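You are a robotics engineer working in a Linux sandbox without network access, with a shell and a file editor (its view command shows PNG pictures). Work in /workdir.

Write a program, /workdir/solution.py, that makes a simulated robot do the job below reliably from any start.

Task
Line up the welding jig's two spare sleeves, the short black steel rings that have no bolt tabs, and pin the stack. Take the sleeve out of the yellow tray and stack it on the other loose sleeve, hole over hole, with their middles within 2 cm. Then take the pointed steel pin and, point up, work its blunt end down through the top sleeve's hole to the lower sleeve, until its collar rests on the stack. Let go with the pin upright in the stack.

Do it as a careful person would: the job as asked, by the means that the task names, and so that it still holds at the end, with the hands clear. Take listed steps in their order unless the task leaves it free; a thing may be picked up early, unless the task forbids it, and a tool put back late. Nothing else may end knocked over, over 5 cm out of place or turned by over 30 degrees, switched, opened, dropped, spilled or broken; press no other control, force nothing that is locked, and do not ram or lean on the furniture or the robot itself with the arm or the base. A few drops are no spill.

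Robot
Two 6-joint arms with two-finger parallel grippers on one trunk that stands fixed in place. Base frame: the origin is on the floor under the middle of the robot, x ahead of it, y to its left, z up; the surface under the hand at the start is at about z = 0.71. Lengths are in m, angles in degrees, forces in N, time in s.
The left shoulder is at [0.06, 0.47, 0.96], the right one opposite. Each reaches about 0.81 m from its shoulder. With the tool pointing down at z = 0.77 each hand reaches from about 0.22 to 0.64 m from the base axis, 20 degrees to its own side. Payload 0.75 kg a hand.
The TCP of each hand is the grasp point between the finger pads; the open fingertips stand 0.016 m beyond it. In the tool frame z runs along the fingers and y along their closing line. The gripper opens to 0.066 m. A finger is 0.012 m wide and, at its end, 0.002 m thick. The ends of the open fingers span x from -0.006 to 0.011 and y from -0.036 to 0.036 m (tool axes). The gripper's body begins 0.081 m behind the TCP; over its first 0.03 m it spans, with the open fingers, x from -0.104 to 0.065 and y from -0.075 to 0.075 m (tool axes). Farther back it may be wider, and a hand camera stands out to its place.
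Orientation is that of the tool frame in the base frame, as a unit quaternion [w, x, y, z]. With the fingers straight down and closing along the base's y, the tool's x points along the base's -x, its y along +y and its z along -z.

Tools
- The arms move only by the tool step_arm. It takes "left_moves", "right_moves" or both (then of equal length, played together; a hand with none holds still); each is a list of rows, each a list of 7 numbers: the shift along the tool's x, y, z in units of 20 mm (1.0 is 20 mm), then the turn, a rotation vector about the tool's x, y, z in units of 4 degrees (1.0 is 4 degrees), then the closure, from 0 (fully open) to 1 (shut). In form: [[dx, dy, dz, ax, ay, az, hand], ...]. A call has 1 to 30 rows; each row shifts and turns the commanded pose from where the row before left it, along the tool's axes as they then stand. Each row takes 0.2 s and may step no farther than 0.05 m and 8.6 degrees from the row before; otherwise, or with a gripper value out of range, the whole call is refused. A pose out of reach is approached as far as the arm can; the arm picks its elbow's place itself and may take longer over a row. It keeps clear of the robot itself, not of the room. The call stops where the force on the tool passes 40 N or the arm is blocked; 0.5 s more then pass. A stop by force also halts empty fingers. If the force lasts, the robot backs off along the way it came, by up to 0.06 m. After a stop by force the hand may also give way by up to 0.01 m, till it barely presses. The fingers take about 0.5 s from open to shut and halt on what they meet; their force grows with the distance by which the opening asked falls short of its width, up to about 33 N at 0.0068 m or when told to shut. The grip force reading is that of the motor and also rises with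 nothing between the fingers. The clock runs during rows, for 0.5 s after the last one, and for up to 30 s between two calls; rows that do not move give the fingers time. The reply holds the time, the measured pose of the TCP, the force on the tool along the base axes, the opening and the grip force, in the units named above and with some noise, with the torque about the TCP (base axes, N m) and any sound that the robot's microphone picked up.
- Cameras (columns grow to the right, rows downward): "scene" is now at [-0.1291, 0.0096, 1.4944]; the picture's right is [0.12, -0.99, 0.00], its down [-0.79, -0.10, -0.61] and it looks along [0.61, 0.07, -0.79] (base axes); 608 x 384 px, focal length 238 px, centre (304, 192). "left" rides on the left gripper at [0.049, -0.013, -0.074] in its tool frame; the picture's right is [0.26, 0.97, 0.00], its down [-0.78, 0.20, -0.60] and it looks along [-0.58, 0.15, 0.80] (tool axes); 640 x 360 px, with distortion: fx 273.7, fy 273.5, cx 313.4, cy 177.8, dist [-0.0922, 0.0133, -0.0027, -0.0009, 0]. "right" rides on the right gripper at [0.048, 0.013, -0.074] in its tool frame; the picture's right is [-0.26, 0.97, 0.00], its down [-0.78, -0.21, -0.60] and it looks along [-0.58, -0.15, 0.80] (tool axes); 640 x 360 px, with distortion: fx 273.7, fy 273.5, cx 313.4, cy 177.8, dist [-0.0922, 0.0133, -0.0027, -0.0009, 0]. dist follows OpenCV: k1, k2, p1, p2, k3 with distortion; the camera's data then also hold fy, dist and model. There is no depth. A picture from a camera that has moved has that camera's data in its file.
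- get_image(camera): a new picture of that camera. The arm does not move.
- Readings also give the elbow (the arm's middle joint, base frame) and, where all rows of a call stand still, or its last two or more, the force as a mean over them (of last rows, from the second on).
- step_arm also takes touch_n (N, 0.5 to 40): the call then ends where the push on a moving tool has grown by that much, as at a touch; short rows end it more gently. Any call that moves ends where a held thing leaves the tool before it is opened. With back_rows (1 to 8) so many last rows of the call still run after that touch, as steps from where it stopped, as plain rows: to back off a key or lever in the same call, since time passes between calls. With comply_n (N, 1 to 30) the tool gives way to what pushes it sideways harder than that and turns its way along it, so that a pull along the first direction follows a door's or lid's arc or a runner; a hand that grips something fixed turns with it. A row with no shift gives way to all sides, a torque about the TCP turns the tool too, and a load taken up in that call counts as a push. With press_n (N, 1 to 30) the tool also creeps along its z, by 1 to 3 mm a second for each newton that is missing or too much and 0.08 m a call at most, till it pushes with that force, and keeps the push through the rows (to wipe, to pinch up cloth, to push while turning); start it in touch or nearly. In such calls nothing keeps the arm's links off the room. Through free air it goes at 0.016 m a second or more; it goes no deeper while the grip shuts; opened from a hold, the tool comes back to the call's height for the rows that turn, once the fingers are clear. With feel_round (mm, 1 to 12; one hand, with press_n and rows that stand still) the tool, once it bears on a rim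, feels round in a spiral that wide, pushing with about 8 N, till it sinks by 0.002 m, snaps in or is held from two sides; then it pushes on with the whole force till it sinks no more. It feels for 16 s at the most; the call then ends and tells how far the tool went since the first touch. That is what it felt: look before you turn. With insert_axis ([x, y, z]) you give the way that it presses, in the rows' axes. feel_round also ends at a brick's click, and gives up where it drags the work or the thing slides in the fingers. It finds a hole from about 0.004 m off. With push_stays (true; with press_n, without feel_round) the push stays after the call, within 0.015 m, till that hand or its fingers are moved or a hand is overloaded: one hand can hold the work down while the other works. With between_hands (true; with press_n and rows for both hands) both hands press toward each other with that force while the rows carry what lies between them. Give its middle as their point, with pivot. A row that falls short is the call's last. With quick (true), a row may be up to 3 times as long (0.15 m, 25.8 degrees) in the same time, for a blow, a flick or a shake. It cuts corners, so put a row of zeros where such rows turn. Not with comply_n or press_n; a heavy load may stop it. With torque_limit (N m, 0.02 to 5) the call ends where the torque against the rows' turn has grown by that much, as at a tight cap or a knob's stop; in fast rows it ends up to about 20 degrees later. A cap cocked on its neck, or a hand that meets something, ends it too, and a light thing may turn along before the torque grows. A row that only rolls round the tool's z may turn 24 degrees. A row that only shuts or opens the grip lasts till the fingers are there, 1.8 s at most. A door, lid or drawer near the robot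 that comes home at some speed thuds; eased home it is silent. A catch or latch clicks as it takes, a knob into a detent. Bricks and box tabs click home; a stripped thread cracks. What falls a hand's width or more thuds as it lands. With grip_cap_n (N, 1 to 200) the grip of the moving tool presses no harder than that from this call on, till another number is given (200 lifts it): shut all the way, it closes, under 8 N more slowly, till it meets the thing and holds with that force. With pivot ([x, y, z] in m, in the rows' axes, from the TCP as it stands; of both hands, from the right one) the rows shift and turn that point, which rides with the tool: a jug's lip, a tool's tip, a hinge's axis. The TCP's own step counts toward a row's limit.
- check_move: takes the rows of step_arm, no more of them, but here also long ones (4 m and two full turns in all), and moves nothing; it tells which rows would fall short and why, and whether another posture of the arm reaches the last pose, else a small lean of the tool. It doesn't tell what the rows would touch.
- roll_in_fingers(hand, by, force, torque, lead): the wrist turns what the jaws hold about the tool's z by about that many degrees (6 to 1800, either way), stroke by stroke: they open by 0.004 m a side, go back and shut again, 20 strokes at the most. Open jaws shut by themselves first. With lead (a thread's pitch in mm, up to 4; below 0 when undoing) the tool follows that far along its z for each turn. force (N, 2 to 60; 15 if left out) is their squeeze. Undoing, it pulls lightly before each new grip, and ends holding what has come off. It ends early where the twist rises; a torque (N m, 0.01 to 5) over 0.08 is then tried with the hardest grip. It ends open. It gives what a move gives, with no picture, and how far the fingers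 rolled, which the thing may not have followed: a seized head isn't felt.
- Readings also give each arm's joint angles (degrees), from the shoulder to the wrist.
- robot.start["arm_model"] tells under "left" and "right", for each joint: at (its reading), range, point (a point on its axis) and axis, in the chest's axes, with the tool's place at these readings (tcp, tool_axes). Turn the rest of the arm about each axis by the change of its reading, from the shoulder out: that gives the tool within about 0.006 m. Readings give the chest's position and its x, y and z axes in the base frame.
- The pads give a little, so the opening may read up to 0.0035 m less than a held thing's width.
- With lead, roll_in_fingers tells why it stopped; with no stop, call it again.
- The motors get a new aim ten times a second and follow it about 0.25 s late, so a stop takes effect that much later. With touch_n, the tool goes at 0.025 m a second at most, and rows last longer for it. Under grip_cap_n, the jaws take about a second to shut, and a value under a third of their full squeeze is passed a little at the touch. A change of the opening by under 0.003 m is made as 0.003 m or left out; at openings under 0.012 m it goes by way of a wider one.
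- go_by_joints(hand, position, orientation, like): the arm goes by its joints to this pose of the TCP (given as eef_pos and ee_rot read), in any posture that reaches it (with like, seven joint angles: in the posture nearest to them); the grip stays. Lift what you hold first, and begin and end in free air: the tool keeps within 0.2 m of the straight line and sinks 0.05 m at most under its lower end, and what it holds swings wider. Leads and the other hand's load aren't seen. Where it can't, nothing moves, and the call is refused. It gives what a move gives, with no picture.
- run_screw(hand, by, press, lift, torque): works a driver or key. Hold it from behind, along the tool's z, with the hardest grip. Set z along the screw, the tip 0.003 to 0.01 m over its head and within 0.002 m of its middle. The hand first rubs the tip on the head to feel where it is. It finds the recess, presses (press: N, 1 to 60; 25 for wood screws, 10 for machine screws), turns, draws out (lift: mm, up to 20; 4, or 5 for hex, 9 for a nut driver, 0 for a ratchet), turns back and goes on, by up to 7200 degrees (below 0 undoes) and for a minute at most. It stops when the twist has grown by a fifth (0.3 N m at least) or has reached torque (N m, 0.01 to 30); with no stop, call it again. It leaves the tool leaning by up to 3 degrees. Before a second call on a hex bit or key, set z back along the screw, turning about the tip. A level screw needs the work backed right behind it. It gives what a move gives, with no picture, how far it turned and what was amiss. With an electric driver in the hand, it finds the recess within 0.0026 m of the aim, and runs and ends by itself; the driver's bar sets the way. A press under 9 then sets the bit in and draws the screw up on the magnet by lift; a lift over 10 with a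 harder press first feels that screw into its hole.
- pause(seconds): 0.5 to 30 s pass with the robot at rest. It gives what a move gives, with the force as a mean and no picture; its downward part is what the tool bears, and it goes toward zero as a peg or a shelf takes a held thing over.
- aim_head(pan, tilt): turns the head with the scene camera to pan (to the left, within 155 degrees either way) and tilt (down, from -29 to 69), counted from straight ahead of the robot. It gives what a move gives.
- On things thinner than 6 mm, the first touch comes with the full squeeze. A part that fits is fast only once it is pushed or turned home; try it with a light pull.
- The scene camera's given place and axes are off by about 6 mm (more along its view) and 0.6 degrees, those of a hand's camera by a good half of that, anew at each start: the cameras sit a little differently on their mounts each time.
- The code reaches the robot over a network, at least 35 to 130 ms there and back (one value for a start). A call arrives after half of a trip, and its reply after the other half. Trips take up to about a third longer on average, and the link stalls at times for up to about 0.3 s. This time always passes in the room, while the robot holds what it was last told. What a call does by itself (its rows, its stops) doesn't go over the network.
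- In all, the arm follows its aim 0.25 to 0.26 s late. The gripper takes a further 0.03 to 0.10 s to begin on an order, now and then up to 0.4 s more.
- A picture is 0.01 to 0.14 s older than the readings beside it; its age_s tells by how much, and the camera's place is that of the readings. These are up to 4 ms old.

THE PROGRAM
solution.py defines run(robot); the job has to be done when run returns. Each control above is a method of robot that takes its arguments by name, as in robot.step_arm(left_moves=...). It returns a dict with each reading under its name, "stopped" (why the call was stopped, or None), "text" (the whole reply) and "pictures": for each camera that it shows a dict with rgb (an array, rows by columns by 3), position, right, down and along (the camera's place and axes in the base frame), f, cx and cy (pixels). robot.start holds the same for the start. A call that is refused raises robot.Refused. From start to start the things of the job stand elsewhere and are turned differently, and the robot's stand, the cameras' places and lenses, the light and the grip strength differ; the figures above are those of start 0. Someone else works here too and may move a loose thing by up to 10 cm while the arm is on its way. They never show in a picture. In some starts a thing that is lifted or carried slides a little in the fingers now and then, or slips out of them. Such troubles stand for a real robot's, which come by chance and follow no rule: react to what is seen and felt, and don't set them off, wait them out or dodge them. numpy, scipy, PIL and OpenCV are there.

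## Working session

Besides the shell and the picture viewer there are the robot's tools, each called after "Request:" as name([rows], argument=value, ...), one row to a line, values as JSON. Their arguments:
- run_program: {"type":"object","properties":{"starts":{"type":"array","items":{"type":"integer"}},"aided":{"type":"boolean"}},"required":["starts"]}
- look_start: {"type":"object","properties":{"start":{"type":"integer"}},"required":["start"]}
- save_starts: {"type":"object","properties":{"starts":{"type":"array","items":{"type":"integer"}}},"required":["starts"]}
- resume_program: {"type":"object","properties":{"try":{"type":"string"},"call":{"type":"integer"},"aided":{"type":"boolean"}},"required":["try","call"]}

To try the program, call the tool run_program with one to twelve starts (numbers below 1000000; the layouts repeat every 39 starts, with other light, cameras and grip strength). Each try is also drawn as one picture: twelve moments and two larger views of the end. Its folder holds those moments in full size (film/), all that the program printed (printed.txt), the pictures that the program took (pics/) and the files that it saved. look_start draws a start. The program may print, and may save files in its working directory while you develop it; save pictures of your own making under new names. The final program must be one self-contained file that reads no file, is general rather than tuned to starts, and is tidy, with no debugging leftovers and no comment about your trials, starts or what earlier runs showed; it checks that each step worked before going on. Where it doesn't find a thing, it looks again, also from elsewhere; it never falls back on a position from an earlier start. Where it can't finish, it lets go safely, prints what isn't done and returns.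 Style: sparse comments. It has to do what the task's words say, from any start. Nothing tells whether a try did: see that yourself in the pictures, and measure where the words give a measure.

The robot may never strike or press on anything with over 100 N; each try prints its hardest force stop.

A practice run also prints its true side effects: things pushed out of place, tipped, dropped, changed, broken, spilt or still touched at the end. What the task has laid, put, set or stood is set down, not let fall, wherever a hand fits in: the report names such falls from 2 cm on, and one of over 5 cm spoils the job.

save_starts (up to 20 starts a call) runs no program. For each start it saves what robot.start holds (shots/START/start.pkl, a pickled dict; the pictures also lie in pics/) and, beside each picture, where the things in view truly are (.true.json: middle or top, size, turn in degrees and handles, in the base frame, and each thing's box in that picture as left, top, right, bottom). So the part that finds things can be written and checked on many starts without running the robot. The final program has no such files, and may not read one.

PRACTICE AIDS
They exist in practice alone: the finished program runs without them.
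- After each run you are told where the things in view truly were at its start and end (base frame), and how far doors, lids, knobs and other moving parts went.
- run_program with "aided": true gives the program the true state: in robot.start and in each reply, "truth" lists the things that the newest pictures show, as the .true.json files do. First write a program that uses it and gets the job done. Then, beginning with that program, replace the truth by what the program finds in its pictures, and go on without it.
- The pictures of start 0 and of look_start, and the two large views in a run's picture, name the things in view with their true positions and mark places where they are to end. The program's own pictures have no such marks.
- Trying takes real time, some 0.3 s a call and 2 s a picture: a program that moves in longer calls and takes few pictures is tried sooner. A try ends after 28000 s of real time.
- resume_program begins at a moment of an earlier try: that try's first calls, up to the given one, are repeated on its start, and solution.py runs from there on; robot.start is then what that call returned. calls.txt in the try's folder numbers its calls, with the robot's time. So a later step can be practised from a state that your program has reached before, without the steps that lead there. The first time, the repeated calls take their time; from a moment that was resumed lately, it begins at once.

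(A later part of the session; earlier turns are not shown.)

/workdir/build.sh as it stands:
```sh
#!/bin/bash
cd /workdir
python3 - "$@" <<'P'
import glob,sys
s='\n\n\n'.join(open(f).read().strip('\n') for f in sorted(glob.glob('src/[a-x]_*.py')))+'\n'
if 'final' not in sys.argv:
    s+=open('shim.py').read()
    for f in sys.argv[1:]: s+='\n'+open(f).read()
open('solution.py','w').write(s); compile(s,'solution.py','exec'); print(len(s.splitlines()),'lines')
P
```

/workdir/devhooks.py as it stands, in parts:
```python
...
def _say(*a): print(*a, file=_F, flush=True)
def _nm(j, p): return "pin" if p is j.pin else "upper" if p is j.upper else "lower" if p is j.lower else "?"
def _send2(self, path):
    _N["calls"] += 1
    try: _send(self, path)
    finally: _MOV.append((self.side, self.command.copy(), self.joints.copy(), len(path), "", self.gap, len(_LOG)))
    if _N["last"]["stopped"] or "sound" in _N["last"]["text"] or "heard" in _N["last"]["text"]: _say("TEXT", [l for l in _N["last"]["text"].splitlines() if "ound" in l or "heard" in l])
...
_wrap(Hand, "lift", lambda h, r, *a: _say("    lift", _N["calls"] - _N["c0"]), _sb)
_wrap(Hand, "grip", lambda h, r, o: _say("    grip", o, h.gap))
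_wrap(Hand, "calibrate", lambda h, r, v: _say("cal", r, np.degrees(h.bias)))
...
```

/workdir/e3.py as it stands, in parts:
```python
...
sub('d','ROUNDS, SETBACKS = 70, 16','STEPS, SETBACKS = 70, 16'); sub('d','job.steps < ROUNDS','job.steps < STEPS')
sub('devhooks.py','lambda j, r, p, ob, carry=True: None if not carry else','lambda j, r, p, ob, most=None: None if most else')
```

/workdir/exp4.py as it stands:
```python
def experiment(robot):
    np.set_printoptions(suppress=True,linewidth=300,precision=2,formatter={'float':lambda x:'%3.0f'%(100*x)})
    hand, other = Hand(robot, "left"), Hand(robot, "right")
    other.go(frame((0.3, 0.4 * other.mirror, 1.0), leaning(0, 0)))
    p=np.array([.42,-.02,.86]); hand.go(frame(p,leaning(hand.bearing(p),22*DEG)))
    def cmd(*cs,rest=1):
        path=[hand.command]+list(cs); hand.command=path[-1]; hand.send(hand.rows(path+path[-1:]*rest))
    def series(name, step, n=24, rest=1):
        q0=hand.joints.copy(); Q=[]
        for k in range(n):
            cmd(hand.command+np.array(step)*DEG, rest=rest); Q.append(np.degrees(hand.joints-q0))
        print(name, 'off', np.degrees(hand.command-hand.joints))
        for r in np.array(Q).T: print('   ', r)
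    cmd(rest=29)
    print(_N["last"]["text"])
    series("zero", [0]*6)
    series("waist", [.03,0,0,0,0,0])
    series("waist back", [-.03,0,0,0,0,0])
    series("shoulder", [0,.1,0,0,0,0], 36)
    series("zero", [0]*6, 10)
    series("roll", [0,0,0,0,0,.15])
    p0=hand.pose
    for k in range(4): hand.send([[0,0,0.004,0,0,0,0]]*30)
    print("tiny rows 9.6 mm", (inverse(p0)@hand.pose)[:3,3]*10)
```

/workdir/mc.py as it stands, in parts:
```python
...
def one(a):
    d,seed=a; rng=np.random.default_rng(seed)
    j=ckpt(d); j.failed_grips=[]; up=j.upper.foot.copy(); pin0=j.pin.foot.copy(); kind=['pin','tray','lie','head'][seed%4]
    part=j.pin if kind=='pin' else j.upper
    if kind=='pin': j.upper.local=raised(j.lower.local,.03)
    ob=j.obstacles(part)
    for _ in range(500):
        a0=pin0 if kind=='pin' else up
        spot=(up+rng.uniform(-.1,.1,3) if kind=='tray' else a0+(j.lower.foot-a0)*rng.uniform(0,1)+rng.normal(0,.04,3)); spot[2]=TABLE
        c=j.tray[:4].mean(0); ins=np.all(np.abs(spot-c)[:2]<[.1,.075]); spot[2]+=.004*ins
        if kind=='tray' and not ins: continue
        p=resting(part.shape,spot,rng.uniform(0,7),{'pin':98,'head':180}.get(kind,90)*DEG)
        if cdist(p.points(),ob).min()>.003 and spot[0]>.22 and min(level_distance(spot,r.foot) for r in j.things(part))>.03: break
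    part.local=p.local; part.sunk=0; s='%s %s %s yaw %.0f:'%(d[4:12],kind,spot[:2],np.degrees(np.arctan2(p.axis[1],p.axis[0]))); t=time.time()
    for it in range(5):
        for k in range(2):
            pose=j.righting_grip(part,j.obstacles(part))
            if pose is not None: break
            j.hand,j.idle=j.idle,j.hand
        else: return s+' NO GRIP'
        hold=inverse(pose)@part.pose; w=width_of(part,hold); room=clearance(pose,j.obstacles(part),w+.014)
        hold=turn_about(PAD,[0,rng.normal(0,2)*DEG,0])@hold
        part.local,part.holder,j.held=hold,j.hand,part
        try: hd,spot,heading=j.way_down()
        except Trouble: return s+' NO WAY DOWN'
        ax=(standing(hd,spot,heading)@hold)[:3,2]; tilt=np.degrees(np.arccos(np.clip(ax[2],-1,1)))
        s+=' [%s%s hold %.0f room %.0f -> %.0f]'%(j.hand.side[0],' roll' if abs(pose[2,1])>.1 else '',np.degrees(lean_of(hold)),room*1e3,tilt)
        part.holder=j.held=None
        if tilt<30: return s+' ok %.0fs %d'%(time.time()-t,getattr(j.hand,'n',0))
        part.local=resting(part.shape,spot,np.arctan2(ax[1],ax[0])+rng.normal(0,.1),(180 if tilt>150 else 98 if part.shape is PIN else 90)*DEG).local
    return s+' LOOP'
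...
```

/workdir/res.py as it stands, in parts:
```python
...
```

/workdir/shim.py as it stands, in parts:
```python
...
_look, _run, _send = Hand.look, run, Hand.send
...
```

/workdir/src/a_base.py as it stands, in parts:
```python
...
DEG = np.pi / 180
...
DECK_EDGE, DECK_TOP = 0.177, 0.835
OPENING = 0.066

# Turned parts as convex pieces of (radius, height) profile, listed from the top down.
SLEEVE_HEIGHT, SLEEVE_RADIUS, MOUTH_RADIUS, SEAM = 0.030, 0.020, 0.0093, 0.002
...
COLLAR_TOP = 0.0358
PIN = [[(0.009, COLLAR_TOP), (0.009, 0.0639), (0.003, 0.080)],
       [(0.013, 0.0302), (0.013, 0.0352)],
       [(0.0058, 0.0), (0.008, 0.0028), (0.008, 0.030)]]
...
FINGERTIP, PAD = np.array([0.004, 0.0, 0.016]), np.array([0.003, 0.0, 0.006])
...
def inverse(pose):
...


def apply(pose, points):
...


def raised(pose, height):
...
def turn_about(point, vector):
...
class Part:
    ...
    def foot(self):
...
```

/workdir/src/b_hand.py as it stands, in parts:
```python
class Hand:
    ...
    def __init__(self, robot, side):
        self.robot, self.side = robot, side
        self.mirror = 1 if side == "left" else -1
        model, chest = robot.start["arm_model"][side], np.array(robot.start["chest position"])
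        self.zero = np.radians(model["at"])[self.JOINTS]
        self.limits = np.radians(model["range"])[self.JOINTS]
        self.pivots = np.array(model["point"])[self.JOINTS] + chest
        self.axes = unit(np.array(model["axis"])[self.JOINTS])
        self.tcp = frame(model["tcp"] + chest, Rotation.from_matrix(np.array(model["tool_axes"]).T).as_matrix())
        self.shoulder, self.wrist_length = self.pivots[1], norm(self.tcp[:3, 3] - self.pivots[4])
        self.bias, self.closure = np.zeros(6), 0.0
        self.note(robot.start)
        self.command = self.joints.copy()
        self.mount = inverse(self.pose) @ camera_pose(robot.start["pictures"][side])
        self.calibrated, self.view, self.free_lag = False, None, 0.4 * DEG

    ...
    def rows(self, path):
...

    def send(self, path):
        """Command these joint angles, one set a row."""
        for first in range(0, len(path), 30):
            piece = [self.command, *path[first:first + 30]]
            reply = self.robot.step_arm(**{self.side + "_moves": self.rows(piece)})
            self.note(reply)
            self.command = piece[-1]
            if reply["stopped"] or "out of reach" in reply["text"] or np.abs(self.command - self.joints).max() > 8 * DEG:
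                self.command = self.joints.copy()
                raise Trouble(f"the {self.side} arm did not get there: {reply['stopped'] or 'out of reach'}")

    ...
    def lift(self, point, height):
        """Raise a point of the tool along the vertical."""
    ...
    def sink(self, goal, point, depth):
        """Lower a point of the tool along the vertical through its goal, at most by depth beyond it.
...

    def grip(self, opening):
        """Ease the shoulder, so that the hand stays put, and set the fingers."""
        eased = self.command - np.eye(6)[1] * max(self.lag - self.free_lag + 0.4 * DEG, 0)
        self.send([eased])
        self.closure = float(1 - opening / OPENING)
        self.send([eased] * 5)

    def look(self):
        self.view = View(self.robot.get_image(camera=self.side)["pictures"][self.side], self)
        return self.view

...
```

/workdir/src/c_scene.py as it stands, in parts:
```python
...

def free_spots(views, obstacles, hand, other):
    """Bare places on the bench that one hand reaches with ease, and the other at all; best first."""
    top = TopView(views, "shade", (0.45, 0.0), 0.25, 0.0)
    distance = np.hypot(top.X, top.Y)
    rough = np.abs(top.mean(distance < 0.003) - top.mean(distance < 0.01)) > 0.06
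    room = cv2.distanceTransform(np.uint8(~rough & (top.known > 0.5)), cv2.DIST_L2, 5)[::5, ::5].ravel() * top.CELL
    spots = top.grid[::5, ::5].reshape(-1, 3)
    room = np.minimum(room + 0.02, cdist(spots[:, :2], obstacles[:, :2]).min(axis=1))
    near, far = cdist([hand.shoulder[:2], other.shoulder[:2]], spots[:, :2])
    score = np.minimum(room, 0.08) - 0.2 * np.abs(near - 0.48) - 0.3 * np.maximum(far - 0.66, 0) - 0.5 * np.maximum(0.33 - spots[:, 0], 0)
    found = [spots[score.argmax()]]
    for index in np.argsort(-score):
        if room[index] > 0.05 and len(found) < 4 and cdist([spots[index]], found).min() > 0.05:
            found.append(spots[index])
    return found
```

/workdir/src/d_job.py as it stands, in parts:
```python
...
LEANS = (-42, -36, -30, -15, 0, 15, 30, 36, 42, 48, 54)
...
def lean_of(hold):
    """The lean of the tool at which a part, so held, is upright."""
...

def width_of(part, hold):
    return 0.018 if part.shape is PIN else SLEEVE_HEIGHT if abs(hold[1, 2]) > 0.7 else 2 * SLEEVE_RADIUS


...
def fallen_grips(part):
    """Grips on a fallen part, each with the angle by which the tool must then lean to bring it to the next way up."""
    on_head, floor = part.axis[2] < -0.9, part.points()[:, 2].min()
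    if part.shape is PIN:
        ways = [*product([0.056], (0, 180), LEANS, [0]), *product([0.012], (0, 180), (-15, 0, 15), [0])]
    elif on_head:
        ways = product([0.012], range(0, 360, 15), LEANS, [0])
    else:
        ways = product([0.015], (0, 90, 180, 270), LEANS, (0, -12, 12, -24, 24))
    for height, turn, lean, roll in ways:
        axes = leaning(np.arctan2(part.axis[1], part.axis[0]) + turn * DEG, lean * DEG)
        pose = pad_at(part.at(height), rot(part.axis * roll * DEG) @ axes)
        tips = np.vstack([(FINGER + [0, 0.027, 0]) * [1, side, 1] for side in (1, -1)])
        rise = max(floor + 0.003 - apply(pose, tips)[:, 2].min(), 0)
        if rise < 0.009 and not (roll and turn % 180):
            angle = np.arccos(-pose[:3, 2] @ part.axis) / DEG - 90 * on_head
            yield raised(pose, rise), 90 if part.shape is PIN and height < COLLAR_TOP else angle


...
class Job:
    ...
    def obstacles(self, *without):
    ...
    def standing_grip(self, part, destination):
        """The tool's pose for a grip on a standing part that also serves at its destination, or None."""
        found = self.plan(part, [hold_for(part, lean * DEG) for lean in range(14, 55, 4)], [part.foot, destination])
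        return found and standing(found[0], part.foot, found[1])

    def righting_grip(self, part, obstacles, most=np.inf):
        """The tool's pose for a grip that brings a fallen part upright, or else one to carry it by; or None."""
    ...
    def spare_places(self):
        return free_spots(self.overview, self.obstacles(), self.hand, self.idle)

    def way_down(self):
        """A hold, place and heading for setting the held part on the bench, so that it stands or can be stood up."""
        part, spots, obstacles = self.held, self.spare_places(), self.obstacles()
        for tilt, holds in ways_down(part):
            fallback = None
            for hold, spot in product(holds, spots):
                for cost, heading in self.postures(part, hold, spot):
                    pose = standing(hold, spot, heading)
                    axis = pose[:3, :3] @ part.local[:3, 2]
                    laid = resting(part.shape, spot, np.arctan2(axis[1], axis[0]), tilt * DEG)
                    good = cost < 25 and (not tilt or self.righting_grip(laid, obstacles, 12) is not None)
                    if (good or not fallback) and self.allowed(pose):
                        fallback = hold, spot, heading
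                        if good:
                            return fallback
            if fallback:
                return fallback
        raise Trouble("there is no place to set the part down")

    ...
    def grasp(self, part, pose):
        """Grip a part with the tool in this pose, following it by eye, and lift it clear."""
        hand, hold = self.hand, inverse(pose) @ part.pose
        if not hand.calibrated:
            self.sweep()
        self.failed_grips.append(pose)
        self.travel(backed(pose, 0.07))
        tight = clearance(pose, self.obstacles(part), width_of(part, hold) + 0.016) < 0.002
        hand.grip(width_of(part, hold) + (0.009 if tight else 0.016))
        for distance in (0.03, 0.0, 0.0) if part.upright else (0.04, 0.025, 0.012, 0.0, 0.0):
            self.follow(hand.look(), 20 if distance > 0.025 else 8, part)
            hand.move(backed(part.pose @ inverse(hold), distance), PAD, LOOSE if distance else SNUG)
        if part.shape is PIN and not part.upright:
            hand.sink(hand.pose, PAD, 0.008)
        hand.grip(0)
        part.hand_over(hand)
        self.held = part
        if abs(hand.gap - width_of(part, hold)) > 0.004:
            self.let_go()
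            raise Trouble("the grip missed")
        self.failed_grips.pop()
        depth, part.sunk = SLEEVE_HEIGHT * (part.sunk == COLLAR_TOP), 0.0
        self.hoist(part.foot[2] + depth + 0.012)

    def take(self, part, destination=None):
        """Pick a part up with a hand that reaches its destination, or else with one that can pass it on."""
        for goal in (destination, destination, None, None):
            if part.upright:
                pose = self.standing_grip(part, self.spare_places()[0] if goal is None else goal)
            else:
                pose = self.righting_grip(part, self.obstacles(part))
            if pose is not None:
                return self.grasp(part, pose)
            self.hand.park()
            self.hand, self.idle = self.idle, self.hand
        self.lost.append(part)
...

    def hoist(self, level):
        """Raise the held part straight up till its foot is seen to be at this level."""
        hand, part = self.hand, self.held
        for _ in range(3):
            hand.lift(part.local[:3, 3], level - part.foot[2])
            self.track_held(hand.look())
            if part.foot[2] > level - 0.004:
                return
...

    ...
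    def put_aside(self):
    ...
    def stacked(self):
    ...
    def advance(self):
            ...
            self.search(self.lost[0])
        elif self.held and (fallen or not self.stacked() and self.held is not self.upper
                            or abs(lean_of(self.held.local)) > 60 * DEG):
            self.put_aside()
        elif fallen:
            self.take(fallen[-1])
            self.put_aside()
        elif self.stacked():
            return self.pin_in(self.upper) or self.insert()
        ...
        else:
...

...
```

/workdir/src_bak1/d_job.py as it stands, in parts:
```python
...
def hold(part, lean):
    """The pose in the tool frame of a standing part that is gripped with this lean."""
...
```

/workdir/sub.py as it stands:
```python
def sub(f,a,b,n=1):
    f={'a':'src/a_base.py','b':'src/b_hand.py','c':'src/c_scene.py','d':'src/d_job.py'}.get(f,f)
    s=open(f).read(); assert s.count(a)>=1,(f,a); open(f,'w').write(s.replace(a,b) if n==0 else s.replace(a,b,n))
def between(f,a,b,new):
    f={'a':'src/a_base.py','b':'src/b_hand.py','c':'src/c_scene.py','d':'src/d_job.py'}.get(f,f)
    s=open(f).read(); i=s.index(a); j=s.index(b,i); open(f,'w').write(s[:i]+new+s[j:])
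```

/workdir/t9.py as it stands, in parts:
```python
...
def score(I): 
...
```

Request:
resume_program(try="028_start33", call=404, aided=true)

```text
start 33: the program ran to its end; ended at 959 s after 488 calls; force stops 0; side effects: pin tipped; picture: runs/029_start33/film.png
truly, at the start (base frame, m): spare bush middle [0.38, 0.28, 0.729], turned -90.0 degrees; spare bush middle [0.352, -0.008, 0.725], turned 172.0 degrees; locating pin middle [0.58, 0.23, 0.75], turned -90.0 degrees; pin tray middle [0.4, 0.28, 0.727], turned -90.0 degrees; shim middle [0.55, -0.165, 0.711], turned -65.0 degrees; shim middle [0.66, -0.225, 0.712], turned -125.0 degrees; gusset bracket middle [0.7, 0.25, 0.728], turned -78.0 degrees
truly, at the end (base frame, m): spare bush middle [0.352, -0.009, 0.755], turned 141.0 degrees; spare bush middle [0.352, -0.008, 0.725], turned 172.0 degrees; locating pin middle [0.455, 0.026, 0.722], turned -125.0 degrees; pin tray middle [0.4, 0.28, 0.727], turned -90.0 degrees; gusset bracket middle [0.7, 0.25, 0.728], turned -78.0 degrees
cap 5 gap 0.0174 force 7.2 [([0.455, 0.03, 0.722], 98)]
  z 734.8 0.0174 7.0 [([0.454, 0.032, 0.731], 98)]
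  z 744.0 0.0174 6.8 [([0.456, 0.029, 0.74], 97)]
  z 754.4 0.0174 6.5 [([0.456, 0.029, 0.751], 97)]
  z 764.0 0.0174 7.2 [([0.455, 0.028, 0.76], 97)]
  z 773.0 0.0174 7.5 [([0.455, 0.03, 0.769], 98)]
  z 780.9 0.0174 6.7 [([0.455, 0.03, 0.777], 98)]
  z 787.1 0.0174 6.9 [([0.455, 0.03, 0.784], 98)]
  pause [([0.455, 0.03, 0.786], 97)]
  after [([0.456, 0.03, 0.722], 98)]
cap 3 gap 0.0174 force 3.4 [([0.455, 0.03, 0.722], 98)]
  z 734.0 0.0177 3.7 [([0.454, 0.031, 0.724], 80)]
  z 745.3 0.0177 3.4 [([0.456, 0.03, 0.733], 71)]
  z 751.5 0.0177 3.9 [([0.455, 0.031, 0.738], 67)]
  z 763.4 0.0177 3.3 [([0.456, 0.028, 0.746], 58)]
  z 768.5 0.0177 3.1 [([0.455, 0.03, 0.751], 56)]
  z 780.5 0.0174 3.5 [([0.457, 0.028, 0.762], 54)]
  z 786.5 0.0174 3.9 [([0.454, 0.03, 0.769], 54)]
  pause [([0.455, 0.029, 0.771], 54)]
  after [([0.455, 0.029, 0.722], 98)]
cap 2 gap 0.0174 force 3.4 [([0.455, 0.029, 0.722], 98)]
  z 733.5 0.0177 3.7 [([0.456, 0.029, 0.726], 87)]
  z 744.2 0.0177 3.8 [([0.454, 0.031, 0.734], 76)]
  z 754.0 0.0177 3.3 [([0.456, 0.028, 0.742], 73)]
  z 762.6 0.0177 3.8 [([0.455, 0.029, 0.75], 69)]
  z 769.8 0.0177 3.7 [([0.455, 0.029, 0.756], 68)]
  z 781.5 0.0174 4.1 [([0.455, 0.028, 0.767], 65)]
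  z 786.6 0.0174 3.3 [([0.455, 0.027, 0.772], 65)]
  pause [([0.456, 0.026, 0.774], 63)]
  after [([0.456, 0.029, 0.722], 98)]
cap 1 gap 0.0174 force 3.2 [([0.455, 0.027, 0.722], 98)]
  z 732.8 0.0177 2.8 [([0.454, 0.029, 0.724], 83)]
  z 745.8 0.0177 3.0 [([0.456, 0.027, 0.732], 67)]
  z 751.5 0.0177 3.2 [([0.456, 0.024, 0.736], 60)]
  z 763.4 0.0177 3.1 [([0.456, 0.025, 0.746], 56)]
  z 771.9 0.0177 3.2 [([0.457, 0.026, 0.753], 50)]
  z 782.1 0.0177 2.9 [([0.458, 0.024, 0.763], 48)]
  z 790.0 0.0177 3.1 [([0.458, 0.024, 0.77], 47)]
  pause [([0.459, 0.024, 0.771], 46)]
  after [([0.455, 0.026, 0.722], 98)]
```

```bash
cd /workdir && cat > e4.py <<'E'
from sub import *
sub('b','''    def send(self, path):''','''    def send(self, path, **options):''')
sub('b','''self.rows(piece)})''','''self.rows(piece)}, **options)''')
sub('b','self.bias, self.closure = np.zeros(6), 0.0','self.bias, self.closure, self.squeeze = np.zeros(6), 0.0, FIRM')
between('b','    def grip(self, opening):','    def look(self','''    def grip(self, opening, squeeze=FIRM):
        """Ease the shoulder, so that the hand stays put, and set the fingers."""
        eased = self.command - np.eye(6)[1] * max(self.lag - self.free_lag + 0.4 * DEG, 0)
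        self.send([eased])
        self.closure = float(1 - opening / OPENING)
        if squeeze == self.squeeze:
            self.send([eased] * 5)
        else:
            self.squeeze = squeeze
            self.send([eased] * 12, grip_cap_n=squeeze)

''')
sub('a','OPENING = 0.066\n','OPENING = 0.066\nFIRM, LIGHT = 200, 1  # caps on the squeeze, in newtons\n')
sub('devhooks.py','def _send2(self, path):','def _send2(self, path, **k):'); sub('devhooks.py','try: _send(self, path)','try: _send(self, path, **k)')
sub('devhooks.py','lambda h, r, o: _say("    grip", o, h.gap)','lambda h, r, o, *a: _say("    grip", o, h.gap, *a)')
sub('d','''    """Grips on a fallen part, each with the angle by which the tool must then lean to bring it to the next way up."""
''','''    """Grips on a fallen part, each with the angle by which the tool must then lean to bring it to its next way up."""
''')
sub('d','[*product([0.056], (0, 180), LEANS, [0]), *product([0.012], (0, 180), (-15, 0, 15), [0])]','[*product([0.058], (0, 180), LEANS, [0]), *product([0.012], (0, 180), (-15, 0, 15), [0])]')
sub('d','''            yield raised(pose, rise), 90 if part.shape is PIN and height < COLLAR_TOP else angle
''','''            if part.shape is PIN:
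                angle = angle - 46 if height > COLLAR_TOP else 90  # held lightly above its collar, it swings down so far
            yield raised(pose, rise), angle
''')
sub('d','''        if part.shape is PIN and not part.upright:
            hand.sink(hand.pose, PAD, 0.008)
        hand.grip(0)
''','''        lying_pin = part.shape is PIN and not part.upright
        swing = lying_pin and apply(inverse(hold), PAD)[2] > COLLAR_TOP
        if lying_pin:
            hand.sink(hand.pose, PAD, 0.008)
        hand.grip(0, LIGHT if swing else FIRM)
''')
sub('d','''        self.hoist(part.foot[2] + depth + 0.012)
''','''        level = part.foot[2] + depth + 0.012
        if swing:
            hand.lift(PAD, 0.055)
            hand.grip(0)
            part.local = turn_about(PAD, [0, np.sign(hold[0, 2]) * 50 * DEG, 0]) @ part.local
        self.hoist(level)
''')
between('d','    def take(self','            if pose is not None:\n                return self.grasp','''    def take(self, part, destination=None):
        """Pick a part up with a hand that can finish the step with it, or else with one that can pass it on."""
        for direct in (True, True, False, False):
            if not part.upright:
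                pose = self.righting_grip(part, self.obstacles(part), 27 if direct else np.inf)
            else:
                pose = self.standing_grip(part, destination if direct and destination is not None else self.spare_places()[0])
''')
sub('d','''        return free_spots(self.overview, self.obstacles(), self.hand, self.idle)''','''        return free_spots(self.overview, self.obstacles(), self.far_limit, self.hand, self.idle)''')
sub('c','def free_spots(views, obstacles, hand, other):','def free_spots(views, obstacles, far_limit, hand, other):')
between('c','    score = np.minimum(room, 0.08)','    return found\n','''    score = (np.minimum(room, 0.08) - 0.2 * np.abs(near - 0.48) - 0.3 * np.maximum(far - 0.66, 0)
             - 0.5 * np.abs(spots[:, 0] - np.clip(spots[:, 0], 0.33, far_limit - 0.03)))
    found = [spots[score.argmax()]]
    for index in np.argsort(-score):
        if room[index] > 0.04 and score[index] > 0 and len(found) < 6 and cdist([spots[index]], found).min() > 0.055:
            found.append(spots[index])
''')
sub('d','''        part, spots, obstacles = self.held, self.spare_places(), self.obstacles()
''','''        part, spots, obstacles, swapped = self.held, self.spare_places(), self.obstacles(), copy(self)
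        swapped.hand = self.idle
''')
sub('d','''                    good = cost < 25 and (not tilt or self.righting_grip(laid, obstacles, 12) is not None)
''','''                    good = cost < 25 and (not tilt or any(job.righting_grip(laid, obstacles, 16) is not None
                                                          for job in (self, swapped)))
''')
sub('d','''        elif self.held and (fallen or not self.stacked() and self.held is not self.upper
                            or abs(lean_of(self.held.local)) > 60 * DEG):
            self.put_aside()
        elif fallen:
            self.take(fallen[-1])
            self.put_aside()
''','''        elif self.held and (fallen or self.held is not (self.pin if self.stacked() else self.upper)
                            or not handy(self.held.local)):
            self.put_aside()
        elif fallen:
            self.take(fallen[-1])
''')
sub('d','''def width_of(''','''def handy(hold):
    """Whether a part, so held, can be set upright under the eye of the hand's camera."""
    return abs(hold[1, 2]) < 0.3 and 0 < lean_of(hold) < 56 * DEG


def width_of(''')
sub('mc.py','''        for k in range(2):
            pose=j.righting_grip(part,j.obstacles(part))''','''        for k in range(4):
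            pose=j.righting_grip(part,j.obstacles(part),27 if k<2 else np.inf)''')
sub('mc.py','''        hold=turn_about(PAD,[0,rng.normal(0,2)*DEG,0])@hold
''','''        hold=turn_about(PAD,[0,rng.normal(0,2)*DEG,0])@hold
        if part.shape is PIN and apply(inverse(hold),PAD)[2]>COLLAR_TOP: hold=turn_about(PAD,[0,np.sign(hold[0,2])*rng.uniform(40,62)*DEG,0])@hold
''')
sub('mc.py','j.failed_grips=[];','j.failed_grips=[]; j.far_limit=j.pin.foot[0]+.05;')
E
python3 e4.py && ./build.sh && OMP_NUM_THREADS=1 timeout 570 python3 mc.py 0 48 | cut -c1-175 | awk '/pin|LOOP|NO|\].*\].*\]/'
```

```text
1422 lines
start0/c pin [0.4  0.04] yaw -34: [l hold 45 room 33 -> 0] ok 0s 3
start0/c head [0.22 0.22] yaw 38: NO GRIP
start11/ pin [0.33 0.06] yaw -116: [l hold 40 room 4 -> 0] ok 0s 2
start11/ tray [0.3  0.25] yaw -162: [l hold -91 room 8 -> 87] [r hold -61 room 9 -> 17] ok 7s 25
start11/ head [0.31 0.04] yaw 120: [l hold -146 room 3 -> 110] [r hold 51 room 61 -> 0] ok 4s 10
start13/ pin [ 0.3  -0.03] yaw -11: [l hold 48 room 30 -> 0] ok 0s 2
start13/ tray [0.28 0.09] yaw -121: [l hold -122 room 4 -> 94] [r hold 49 room 22 -> 0] ok 3s 7
start13/ head [0.28 0.15] yaw 59: [l hold 143 room 3 -> 91] [r hold 48 room 54 -> 0] ok 2s 3
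start17/ pin [0.41 0.09] yaw -16: [l hold 46 room 14 -> 0] ok 0s 2
start17/ lie [0.24 0.01] yaw -103: [l roll hold 107 room -2 -> 87] [r roll hold -47 room 18 -> 3] ok 2s 15
start17/ head [0.3  0.23] yaw 31: [l hold 137 room 6 -> 93] [r hold -47 room 24 -> 3] ok 3s 3
start19/ pin [0.41 0.01] yaw -111: [r hold -25 room 44 -> 0] ok 1s 2
start19/ tray [0.31 0.17] yaw -14: [l hold 91 room 9 -> 87] [r hold -43 room 15 -> 0] ok 2s 9
start19/ head [0.32 0.06] yaw 125: [l hold -147 room 3 -> 103] [r hold 53 room 38 -> 0] ok 4s 18
start2/c pin [0.39 0.07] yaw 180: [l hold 52 room -1 -> 0] ok 0s 3
start2/c tray [0.29 0.2 ] yaw 36: [l hold -94 room 10 -> 90] [l hold -56 room 4 -> 12] ok 1s 21
start2/c head [ 0.3  -0.05] yaw -98: [l hold -142 room 16 -> 98] [r hold 55 room 56 -> 0] ok 3s 12
start23/ pin [0.57 0.06] yaw -134: NO GRIP
start23/ head [0.45 0.07] yaw 13: [l hold 138 room 6 -> 94] [l hold -52 room 5 -> 8] ok 2s 19
start28/ pin [ 0.37 -0.13] yaw 20: [r hold 26 room 18 -> 0] ok 1s 2
start28/ tray [0.26 0.16] yaw 96: [l roll hold -106 room 10 -> 94] [l roll hold -57 room 8 -> 13] ok 3s 64
start28/ head [ 0.35 -0.11] yaw -88: [l hold -137 room 29 -> 93] [r hold -47 room 49 -> 3] ok 2s 3
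start30/ pin [ 0.44 -0.11] yaw -176: [r hold -47 room 5 -> 0] ok 1s 2
start30/ lie [0.33 0.18] yaw -166: [l hold 73 room 7 -> 90] [l hold -53 room 4 -> 9] ok 1s 5
start30/ head [0.41 0.05] yaw 39: [l hold -138 room 4 -> 94] [l roll hold -48 room 7 -> 4] ok 2s 6
start36/ pin [0.55 0.16] yaw -86: [l hold -98 room 4 -> 102] [l hold -38 room 17 -> 0] ok 1s 5
start36/ lie [0.44 0.12] yaw -25: [l hold 93 room 14 -> 89] [r hold -46 room 57 -> 2] ok 2s 3
start36/ head [0.45 0.12] yaw -128: [l hold 139 room 29 -> 95] [l roll hold 64 room 59 -> 12] ok 3s 35
start5/c pin [ 0.38 -0.03] yaw -83: [l hold 111 room 24 -> 99] [l hold 48 room 30 -> 0] ok 1s 6
start5/c tray [0.34 0.19] yaw -118: [l roll hold -108 room 2 -> 88] [l roll hold -55 room 8 -> 11] ok 2s 41
start5/c head [0.39 0.01] yaw -125: [l hold -136 room 25 -> 92] [r hold 48 room 49 -> 0] ok 4s 4
start6/c pin [0.51 0.1 ] yaw 79: [l hold -8 room 1 -> 0] ok 0s 2
start6/c lie [ 0.51 -0.09] yaw 15: [r hold 102 room 16 -> 90] [l roll hold -49 room 5 -> 13] ok 2s 13
start6/c head [0.35 0.04] yaw 72: [r hold -138 room 13 -> 94] [l hold -53 room 10 -> 17] ok 2s 17
```

```bash
cd /workdir && python3 - <<'E'
from sub import *
sub('d','''        hand, part = self.hand, self.held
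        if part and hand.gap < 0.006:''','''        hand, part = self.hand, self.held
        if part:
            hand.grip(0)
        if part and hand.gap < 0.006:''')
E
./build.sh exp9.py
```

```text
1464 lines
```

Request:
run_program(starts=[13,3,20,16,25,33], aided=true)

```text
start 13: the program ran to its end; ended at 1276 s after 1483 calls; force stops 0; side effects: none; picture: runs/030_start13/film.png
truly, at the start (base frame, m): spare bush middle [0.23, 0.13, 0.729], turned -90.0 degrees; spare bush middle [0.228, -0.082, 0.725], turned -116.0 degrees; locating pin middle [0.43, 0.08, 0.75], turned -90.0 degrees; shim middle [0.4, -0.315, 0.711], turned -65.0 degrees; pin tray middle [0.25, 0.13, 0.727], turned -90.0 degrees; front right hand clamp middle [0.673, -0.169, 1.195], turned to -0.0 degrees (shut 0.0, open 75.0); shim middle [0.51, -0.375, 0.712], turned -125.0 degrees; gusset bracket middle [0.55, 0.1, 0.728], turned -78.0 degrees
truly, at the end (base frame, m): spare bush middle [0.229, -0.081, 0.755], turned -90.0 degrees; spare bush middle [0.228, -0.082, 0.725], turned -115.0 degrees; locating pin middle [0.43, 0.08, 0.75], turned -90.0 degrees; pin tray middle [0.25, 0.133, 0.727], turned -90.0 degrees; shim middle [0.4, -0.315, 0.711], turned -65.0 degrees; gusset bracket middle [0.55, 0.1, 0.728], turned -78.0 degrees; gusset bracket middle [0.45, 0.64, 0.758], turned -90.0 degrees; shim middle [0.51, -0.375, 0.712], turned -125.0 degrees
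truly, parts that move: front right hand clamp turns from 0 (shut) to 75 (open) degrees: -0 at the start, -0 to -0 on the way, -0 at the end
{'upper': 'tilt', 'pin': 'tilt'}
advance: pretended slip
advance: a part is not where it was
advance: a part was not found again
advance: a part was not found again
advance: a part was not found again
advance: a part was not found again
advance: a part was not found again
advance: a part was not found again
advance: a part was not found again
advance: a part was not found again
advance: a part was not found again
advance: a part was not found again
advance: a part was not found again
advance: a part was not found again
advance: a part was not found again
advance: a part was not found again
Not done: the pin is not in the stack.

start 3: the program ran to its end; ended at 955 s after 890 calls; force stops 0; side effects: pin tipped; picture: runs/030_start3/film.png
truly, at the start (base frame, m): spare bush middle [0.28, 0.18, 0.729], turned -90.0 degrees; spare bush middle [0.379, 0.036, 0.725], turned 108.0 degrees; locating pin middle [0.48, 0.13, 0.75], turned -90.0 degrees; shim middle [0.45, -0.265, 0.711], turned -65.0 degrees; pin tray middle [0.3, 0.18, 0.727], turned -90.0 degrees; gusset bracket middle [0.6, 0.15, 0.728], turned -78.0 degrees; shim middle [0.56, -0.325, 0.712], turned -125.0 degrees; gusset bracket middle [0.5, 0.69, 0.758], turned -90.0 degrees; front right hand clamp middle [0.723, -0.119, 1.195], turned to -0.0 degrees (shut 0.0, open 75.0)
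truly, at the end (base frame, m): spare bush middle [0.379, 0.036, 0.755], turned 134.0 degrees; spare bush middle [0.379, 0.036, 0.725], turned 108.0 degrees; locating pin middle [0.506, 0.086, 0.722], turned -106.0 degrees; gusset bracket middle [0.6, 0.15, 0.728], turned -78.0 degrees; pin tray middle [0.303, 0.174, 0.727], turned -89.0 degrees; shim middle [0.45, -0.265, 0.711], turned -65.0 degrees; shim middle [0.56, -0.325, 0.712], turned -125.0 degrees; front right hand clamp middle [0.723, -0.119, 1.195], turned to -0.0 degrees (shut 0.0, open 75.0)
truly, parts that move: front right hand clamp turns from 0 (shut) to 75 (open) degrees: -0 at the start, -0 to -0 on the way, -0 at the end
{'upper': 'tilt', 'pin': 'drop'}
advance: pretended slip
advance: pretended slip
advance: the left arm did not get there: out of reach
advance: the grip missed
advance: something is in the hand's way
advance: something is in the hand's way
advance: something is in the hand's way
advance: something is in the hand's way
advance: something is in the hand's way
advance: something is in the hand's way
advance: something is in the hand's way
advance: something is in the hand's way
advance: something is in the hand's way
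advance: something is in the hand's way
advance: something is in the hand's way
advance: something is in the hand's way
Not done: the pin is not in the stack.

start 20: the program ran to its end; ended at 1774 s after 1691 calls; force stops 0; side effects: pin tipped; pin was dropped, not set down; picture: runs/030_start20/film.png
truly, at the start (base frame, m): spare bush middle [0.33, 0.18, 0.729], turned -90.0 degrees; spare bush middle [0.41, 0.067, 0.725], turned 176.0 degrees; locating pin middle [0.53, 0.13, 0.75], turned -90.0 degrees; pin tray middle [0.35, 0.18, 0.727], turned -90.0 degrees; shim middle [0.5, -0.265, 0.711], turned -65.0 degrees
truly, at the end (base frame, m): spare bush middle [0.411, 0.066, 0.755], turned 133.0 degrees; spare bush middle [0.41, 0.067, 0.725], turned 176.0 degrees; locating pin middle [0.504, 0.102, 0.722], turned -83.0 degrees; pin tray middle [0.351, 0.187, 0.727], turned -90.0 degrees; gusset bracket middle [0.65, 0.15, 0.728], turned -78.0 degrees; shim middle [0.5, -0.265, 0.711], turned -65.0 degrees; shim middle [0.61, -0.325, 0.712], turned -125.0 degrees
{'upper': 'tilt', 'pin': 'drop'}
advance: pretended slip
advance: pretended slip
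advance: a part was not found again
advance: a part was not found again
advance: a part was not found again
advance: a part was not found again
advance: a part was not found again
advance: a part was not found again
advance: a part was not found again
advance: a part was not found again
advance: something is in the hand's way
advance: something is in the hand's way
advance: something is in the hand's way
advance: something is in the hand's way
advance: something is in the hand's way
advance: something is in the hand's way
Not done: the pin is not in the stack.

start 16: the program ran to its end; ended at 1077 s after 915 calls; force stops 0; side effects: pin tipped; picture: runs/030_start16/film.png
truly, at the start (base frame, m): spare bush middle [0.33, 0.23, 0.729], turned -90.0 degrees; spare bush middle [0.434, -0.074, 0.725], turned 101.0 degrees; locating pin middle [0.53, 0.18, 0.75], turned -90.0 degrees; pin tray middle [0.35, 0.23, 0.727], turned -90.0 degrees; shim middle [0.5, -0.215, 0.711], turned -65.0 degrees; gusset bracket middle [0.65, 0.2, 0.728], turned -78.0 degrees; shim middle [0.61, -0.275, 0.712], turned -125.0 degrees
truly, at the end (base frame, m): spare bush middle [0.442, -0.077, 0.755], turned -50.0 degrees; spare bush middle [0.439, -0.077, 0.725], turned 108.0 degrees; locating pin middle [0.457, 0.112, 0.722], turned -164.0 degrees; pin tray middle [0.35, 0.23, 0.727], turned -90.0 degrees; gusset bracket middle [0.65, 0.2, 0.728], turned -78.0 degrees; shim middle [0.5, -0.215, 0.711], turned -65.0 degrees; shim middle [0.61, -0.275, 0.712], turned -125.0 degrees
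truly, parts that move: front right hand clamp turns from 0 (shut) to 75 (open) degrees: -0 at the start, -0 to -0 on the way, -0 at the end
{'upper': 'tilt', 'pin': 'drop'}
advance: pretended slip
advance: a part is not where it was
advance: the left arm did not get there: stopped in row 4 (left hand): the held thing left the tool; the commanded pose is now the measured one
advance: the held part is not where it was in the fingers
recover: the right arm did not get there: stopped in row 1 (right hand): the held thing left the tool; the commanded pose is now the measured one
advance: the right arm did not get there: stopped in row 27 (right hand): the held thing left the tool; the commanded pose is now the measured one
advance: a part is not where it was
advance: pretended slip
advance: a part is not where it was
advance: the grip missed
advance: the grip missed
advance: the grip missed
advance: the grip missed
advance: a part is not where it was
advance: the grip missed
advance: the grip missed
Not done: the pin is not in the stack.

start 25: the program ran to its end; ended at 954 s after 782 calls; force stops 0; side effects: pin tipped; spare bush tipped; picture: runs/030_start25/film.png
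truly, at the start (base frame, m): spare bush middle [0.33, 0.18, 0.729], turned -90.0 degrees; spare bush middle [0.421, -0.009, 0.725], turned -154.0 degrees; locating pin middle [0.53, 0.13, 0.75], turned -90.0 degrees; pin tray middle [0.35, 0.18, 0.727], turned -90.0 degrees; gusset bracket middle [0.65, 0.15, 0.728], turned -78.0 degrees; shim middle [0.5, -0.265, 0.711], turned -65.0 degrees
truly, at the end (base frame, m): spare bush middle [0.364, -0.01, 0.73], turned -100.0 degrees; spare bush middle [0.421, -0.009, 0.725], turned -154.0 degrees; locating pin middle [0.425, 0.026, 0.722], turned -66.0 degrees; pin tray middle [0.345, 0.187, 0.727], turned -89.0 degrees; gusset bracket middle [0.65, 0.15, 0.728], turned -78.0 degrees; shim middle [0.5, -0.265, 0.711], turned -65.0 degrees; shim middle [0.61, -0.325, 0.712], turned -125.0 degrees
{'upper': 'tilt', 'pin': 'tilt'}
advance: pretended slip
advance: pretended slip
advance: the grip missed
advance: the grip missed
advance: the grip missed
advance: the grip missed
advance: the grip missed
advance: the grip missed
advance: the grip missed
advance: the grip missed
advance: the grip missed
advance: the grip missed
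advance: the grip missed
advance: something is in the hand's way
advance: something is in the hand's way
advance: the grip missed
Not done: the pin is not in the stack.

start 33: the program ran to its end; ended at 775 s after 723 calls; force stops 0; side effects: none; picture: runs/030_start33/film.png
truly, at the start (base frame, m): spare bush middle [0.38, 0.28, 0.729], turned -90.0 degrees; spare bush middle [0.352, -0.008, 0.725], turned 172.0 degrees; locating pin middle [0.58, 0.23, 0.75], turned -90.0 degrees; pin tray middle [0.4, 0.28, 0.727], turned -90.0 degrees; shim middle [0.55, -0.165, 0.711], turned -65.0 degrees; shim middle [0.66, -0.225, 0.712], turned -125.0 degrees; gusset bracket middle [0.7, 0.25, 0.728], turned -78.0 degrees
truly, at the end (base frame, m): spare bush middle [0.352, -0.005, 0.755], turned 125.0 degrees; spare bush middle [0.352, -0.008, 0.725], turned 172.0 degrees; locating pin middle [0.352, -0.005, 0.78], turned 174.0 degrees; pin tray middle [0.4, 0.28, 0.727], turned -90.0 degrees; shim middle [0.55, -0.165, 0.711], turned -65.0 degrees; shim middle [0.66, -0.225, 0.712], turned -125.0 degrees
{'upper': 'tilt', 'pin': 'tilt'}
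advance: pretended slip
advance: pretended slip
advance: a part was not found again
Done: the sleeves are stacked and pinned.
```

```bash
cd /workdir && F='^plan\|let go\|^cal\|^survey\|== advance\|grip 0.0'; for s in 25 3; do python3 res.py 030_start$s | grep -v "$F" | cut -c1-150 | sed -n '/dropped pin/,$p' | head -24; done; python3 res.py 030_start13 | grep -v "$F" | cut -c1-150 | sed -n '/is not where it was/,$p' | head -8; python3 res.py 030_start20 | grep -v "$F" | cut -c1-150 | sed -n '/dropped pin/,$p' | head -6
```

```text
dropped pin [('spare bush', [0.421, -0.01, 0.755], 0), ('spare bush', [0.421, -0.009, 0.725], 0), ('locating pin', [0.415, 0.05, 0.722], 98)]
 ! advance pretended slip view 56 call 260
 sightings 7 [(0.82, [412, 43, 717], [-0.9, -0.4, -0.2]), (0.56, [425, 48, 720], [0.9, 0.4, 0.1])]
 sightings 14 [(0.87, [412, 43, 718], [-0.9, -0.4, -0.1]), (0.54, [425, 48, 720], [0.9, 0.4, 0.2])]
search pin [412. 43. 718.] [-0.89 -0.44 -0.15] 0.0 view 70
 v71 pin [446.7 61.5 724.3] m 0.73 
 v72 pin [446.3 61. 725.7] m 0.84 
 v73 pin [446.4 60.3 725.9] m 0.80 
 v74 pin [446.2 60.5 726. ] m 0.78 
 v75 pin [446. 60.3 725.7] m 0.83 
 sink 11 [-0.29 0.38 3.22 -0.11 -0.02 -0. ] lag 0.40 0.09
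 ! advance the grip missed view 75 call 365
 v76 pin [448.6 59.3 725.5] m 0.94 
 v77 pin [448.8 59.2 725.3] m 0.93 
 v78 pin [448.8 59.3 725.2] m 0.91 
 v79 pin [449. 59.3 725. ] m 0.89 
 v80 pin [448.9 59.1 724.6] m 0.90 
 sink 9 [-0.93 0.26 4.93 -0.15 0.18 0.01] lag 0.39 0.26
 ! advance the grip missed view 80 call 401
 v81 pin [448.1 57.6 724.7] m 0.77 
 v82 pin [447.4 57.3 725.4] m 0.88 
 v83 pin [447.1 57.3 725.6] m 0.84 
 v84 pin [447.4 57. 725.4] m 0.81 
 v85 pin [447.3 56.8 725.4] m 0.81 
dropped pin [('spare bush', [0.379, 0.036, 0.755], 0), ('spare bush', [0.379, 0.036, 0.725], 0), ('locating pin', [0.506, 0.088, 0.722], 98)]
 ! advance pretended slip view 87 call 556
 sightings 7 [(0.8, [510, 83, 722], [1, -0.2, -0.1])]
 sightings 12 [(0.83, [510, 83, 722], [1, -0.2, -0.1]), (0.52, [484, 126, 742], [0, 0, 1]), (0.52, [497, 91, 726], [-1, 0.2, 0.1])]
search pin [510. 83. 722.] [ 0.97 -0.18 -0.13] 0.0 view 99
 v100 pin [470.7 90.4 727. ] m 0.93 
 v101 pin [470.6 90.5 727. ] m 0.90 
 v102 pin [470.6 90.3 727.3] m 0.90 
 v103 pin [470.8 90.2 727.6] m 0.92 
 v104 pin [470.7 90.4 727.8] m 0.94 
 sink 5 [-0.18 0.29 -0. 0. 0.03 0.12] lag 1.45 0.10
 ! grip out of reach view 104 call 657
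 ! let_go out of reach view 104 call 657
 ! advance out of reach view 104 call 657
 v105 pin [471.4 93.1 727.1] m 0.82 
 v106 pin [471.3 93.1 726.5] m 0.90 
 v107 pin [471.6 93.3 726.1] m 0.89 
 v108 pin [471.8 93.6 725.5] m 0.85 
 v109 pin [471.5 93.4 725.7] m 0.87 
 sink 6 [-0.98 0.39 0.39 0.12 0.04 0. ] lag 2.17 1.92
 ! advance the grip missed view 109 call 685
 v110 pin [471.2 91.8 725.7] m 0.86 
 v111 pin [471. 92. 725.9] m 0.78 
 v112 pin [471.2 92. 726.3] m 0.87 
 ! advance a part is not where it was view 73 call 727
 sightings 3 []
 sightings 15 []
 ! advance a part was not found again view 88 call 765
 sightings 15 [(0.53, [565, 227, 718], [0.7, 0.6, -0.4]), (0.52, [219, -77, 772], [0, 0, 1])]
 sightings 16 [(0.51, [565, 227, 718], [0.7, 0.6, -0.4])]
 sightings 22 []
 sightings 15 []
dropped pin [('spare bush', [0.411, 0.066, 0.755], 0), ('spare bush', [0.41, 0.067, 0.725], 0), ('locating pin', [0.504, 0.102, 0.722], 98)]
 ! advance pretended slip view 64 call 378
 sightings 7 [(0.8, [500, 98, 721], [1, -0.1, -0.1])]
 sightings 14 [(0.58, [501, 102, 726], [1, -0.1, -0.1])]
 sightings 19 [(0.8, [500, 98, 721], [1, -0.1, -0.1])]
 sightings 26 [(0.57, [502, 102, 726], [1, -0.1, -0.1])]
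```

```bash
cd /workdir && F='^plan\|let go\|^cal\|^survey\|== advance\|grip 0.0'; python3 res.py 030_start16 | grep -v "$F" | cut -c1-150 | sed -n '/dropped upper/,$p' | tail -n +8| head -75
```

```text
 sightings 7 [(0.95, [426, 11, 729], [-0.4, 0.9, -0]), (0.94, [426, 11, 729], [-0.3, 0.9, -0]), (0.94, [426, 11, 729], [-0.3, 0.9, -0])]
search upper [426. 11. 729.] [-0.35 0.94 -0.01] 0.0 view 35
 v36 upper [431. -2.2 729.9] m 0.83 
 v37 upper [430.7 -2.1 730. ] m 0.82 
 v38 upper [430.3 -2. 730. ] m 0.81 
 v39 upper [430.6 -2.2 729.9] m 0.80 
 v40 upper [430.8 -2.2 729.8] m 0.83 
 v41 held [-8.4 -0.2 14.9] ax [-48.3 -0.5] m 0.89 gap 0.0403 z 746.4
put_aside upper
 way down lean -44 [0.34 0.08 0.71] heading 86 axis [ 0. -0.08 1. ]
 ! move stopped in row 4 (left hand): the held thing left the tool view 41 call 185
 ! put_aside stopped in row 4 (left hand): the held thing left the tool view 41 call 185
 ! advance stopped in row 4 (left hand): the held thing left the tool view 41 call 185
 sightings 5 [(0.97, [398, 57, 729], [0.4, -0.9, 0]), (0.97, [398, 57, 729], [0.4, -0.9, 0]), (0.96, [398, 57, 729], [0.4, -0.9, 0])]
search upper [398. 57. 729.] [ 0.43 -0.9 0. ] 0.0 view 46
 v59 upper [379.1 66.3 728.5] m 0.90 
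 v60 upper [379. 66.7 728.1] m 0.82 
 v61 upper [378.9 66.6 727.5] m 0.71 
 v62 upper [378.9 66.4 727.8] m 0.76 
 v63 upper [379.1 66.9 727.5] m 0.82 
 ! track_held the held part is not where it was in the fingers view 64 call 262
 ! advance the held part is not where it was in the fingers view 64 call 262
 ! grip the right arm did not get there: stopped in row 1 (right hand): the held thing left the tool view 64 call 263
 sightings 3 [(0.94, [404, 65, 728], [0.4, -0.9, -0]), (0.93, [404, 65, 728], [0.4, -0.9, -0]), (0.92, [404, 65, 728], [0.4, -0.9, -0])]
search upper [404. 65. 728.] [ 0.38 -0.92 -0.01] 0.0 view 67
 v68 upper [398. 78.1 728.4] m 0.89 
 v69 upper [398.2 78.3 727.9] m 0.83 
 v70 upper [398.2 78.2 727.7] m 0.75 
 v71 upper [398.2 78.5 727.7] m 0.77 
 v72 upper [398.2 78.4 727.3] m 0.80 
 v73 held [-9.2 -0.7 14.8] ax [-49.3 -0.2] m 0.75 gap 0.0398 z 743.0
put_aside upper
 way down lean -44 [ 0.34 -0.09 0.71] heading -96 axis [0.01 0.09 1. ]
 ! put_aside the right arm did not get there: stopped in row 27 (right hand): the held thing left the tool view 73 call 309
 ! advance the right arm did not get there: stopped in row 27 (right hand): the held thing left the tool view 73 call 309
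 sightings 7 [(0.96, [413, -121, 728], [0.3, 0.9, 0]), (0.95, [413, -120, 728], [0.3, 0.9, -0]), (0.83, [508, 89, 733], [-0.8, 0.6, -0])]
 sightings 14 [(1, [413, -120, 729], [0.3, 0.9, -0]), (0.99, [413, -120, 729], [0.3, 0.9, -0]), (0.99, [413, -120, 729], [0.3, 0.9, -0])]
search upper [ 413. -120. 729.] [ 0.32 0.95 -0.01] 0.0 view 87
 v88 upper [ 408.4 -134.8 728.9] m 0.94 
 v89 upper [ 408.5 -135.2 728.7] m 0.95 
 v90 upper [ 408.3 -135.4 728.6] m 0.96 
 v91 upper [ 407.9 -135.8 729.2] m 0.94 
 v92 upper [ 408.1 -136. 729.3] m 0.88 
 v93 held [18. -0.4 6. ] ax [89.3 0.3] m 0.84 gap 0.0395 z 745.6
put_aside upper
 way down lean 4 [ 0.34 -0.09 0.71] heading 54 axis [0.59 0.81 0.08]
 sink 19 [-2.03 -1.85 -1.32 -0.33 0.09 0.13] lag 0.83 0.56
 sightings 7 [(0.99, [343, -86, 727], [0.6, 0.8, 0]), (0.99, [343, -86, 727], [0.6, 0.8, 0]), (0.93, [342, -86, 727], [0.6, 0.8, -0])]
search upper [343. -86. 727.] [0.59 0.81 0.01] 0.0 view 100
 v101 upper [333.8 -98.2 727.2] m 0.28 MISS
 ! advance a part is not where it was view 101 call 476
 sightings 3 [(0.96, [357, -83, 730], [0.6, 0.8, -0]), (0.96, [357, -83, 730], [0.6, 0.8, -0]), (0.53, [545, -274, 724], [1, -0.2, 0])]
search upper [357. -83. 730.] [ 0.59 0.81 -0.01] 0.0 view 104
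 v105 upper [348.1 -95.5 731.1] m 0.99 
 v106 upper [347.9 -95.6 730.9] m 0.99 
 v107 upper [347.6 -95.9 730.8] m 0.99 
 v108 upper [347.4 -95.7 731. ] m 0.98 
 v109 upper [347.4 -95.8 731.5] m 0.99 
 v110 held [16.8 -0.3 13.5] ax [55.1 0. ] m 0.98 gap 0.0403 z 750.9
 v111 held [17.9 -0.3 13.7] ax [53.3 0.2] m 0.99 gap 0.0395 z 777.7
 v111 lower [446. -68.6 710.5] m 1.00 rel [-62.15 45.05 37.17]
 v112 held [18.8 -0.1 15.9] ax [51.4 0.8] m 0.81 gap 0.0395 z 753.0
 v112 lower [447.1 -70.1 710.3] m 0.98 rel [-1.59 2.27 12.63]
 v113 held [18.8 -0.1 15.9] ax [51.4 0.8] m 0.81 gap 0.0395 z 745.7
 v113 lower [447. -70.4 710.3] m 0.85 rel [0.48 0.01 5.43]
 sink 13 [-0.08 0.82 0.76 0.05 -0.3 -0.08] lag 0.72 0.09
 v114 held [18.9 -0.2 15.9] ax [51.2 0.7] m 0.78 gap 0.0395 z 740.3
 v115 upper [450.5 -69.8 739.9] m 1.00 
 v115 lower [447.1 -69.9 710.2] m 1.00 
 v116 pin [536.6 188. 707.9] m 0.97 
 v117 pin [535.2 188.6 708.7] m 0.90 
 v118 pin [534.9 188.6 708.9] m 0.91 
 v119 held [32.9 -0.2 49.4] ax [34. 0.7] m 0.96 gap 0.0170 z 750.9
dropped pin [('spare bush', [0.442, -0.077, 0.755], 0), ('spare bush', [0.439, -0.077, 0.725], 0), ('locating pin', [0.457, 0.111, 0.722], 98)]
 ! advance pretended slip view 119 call 596
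```

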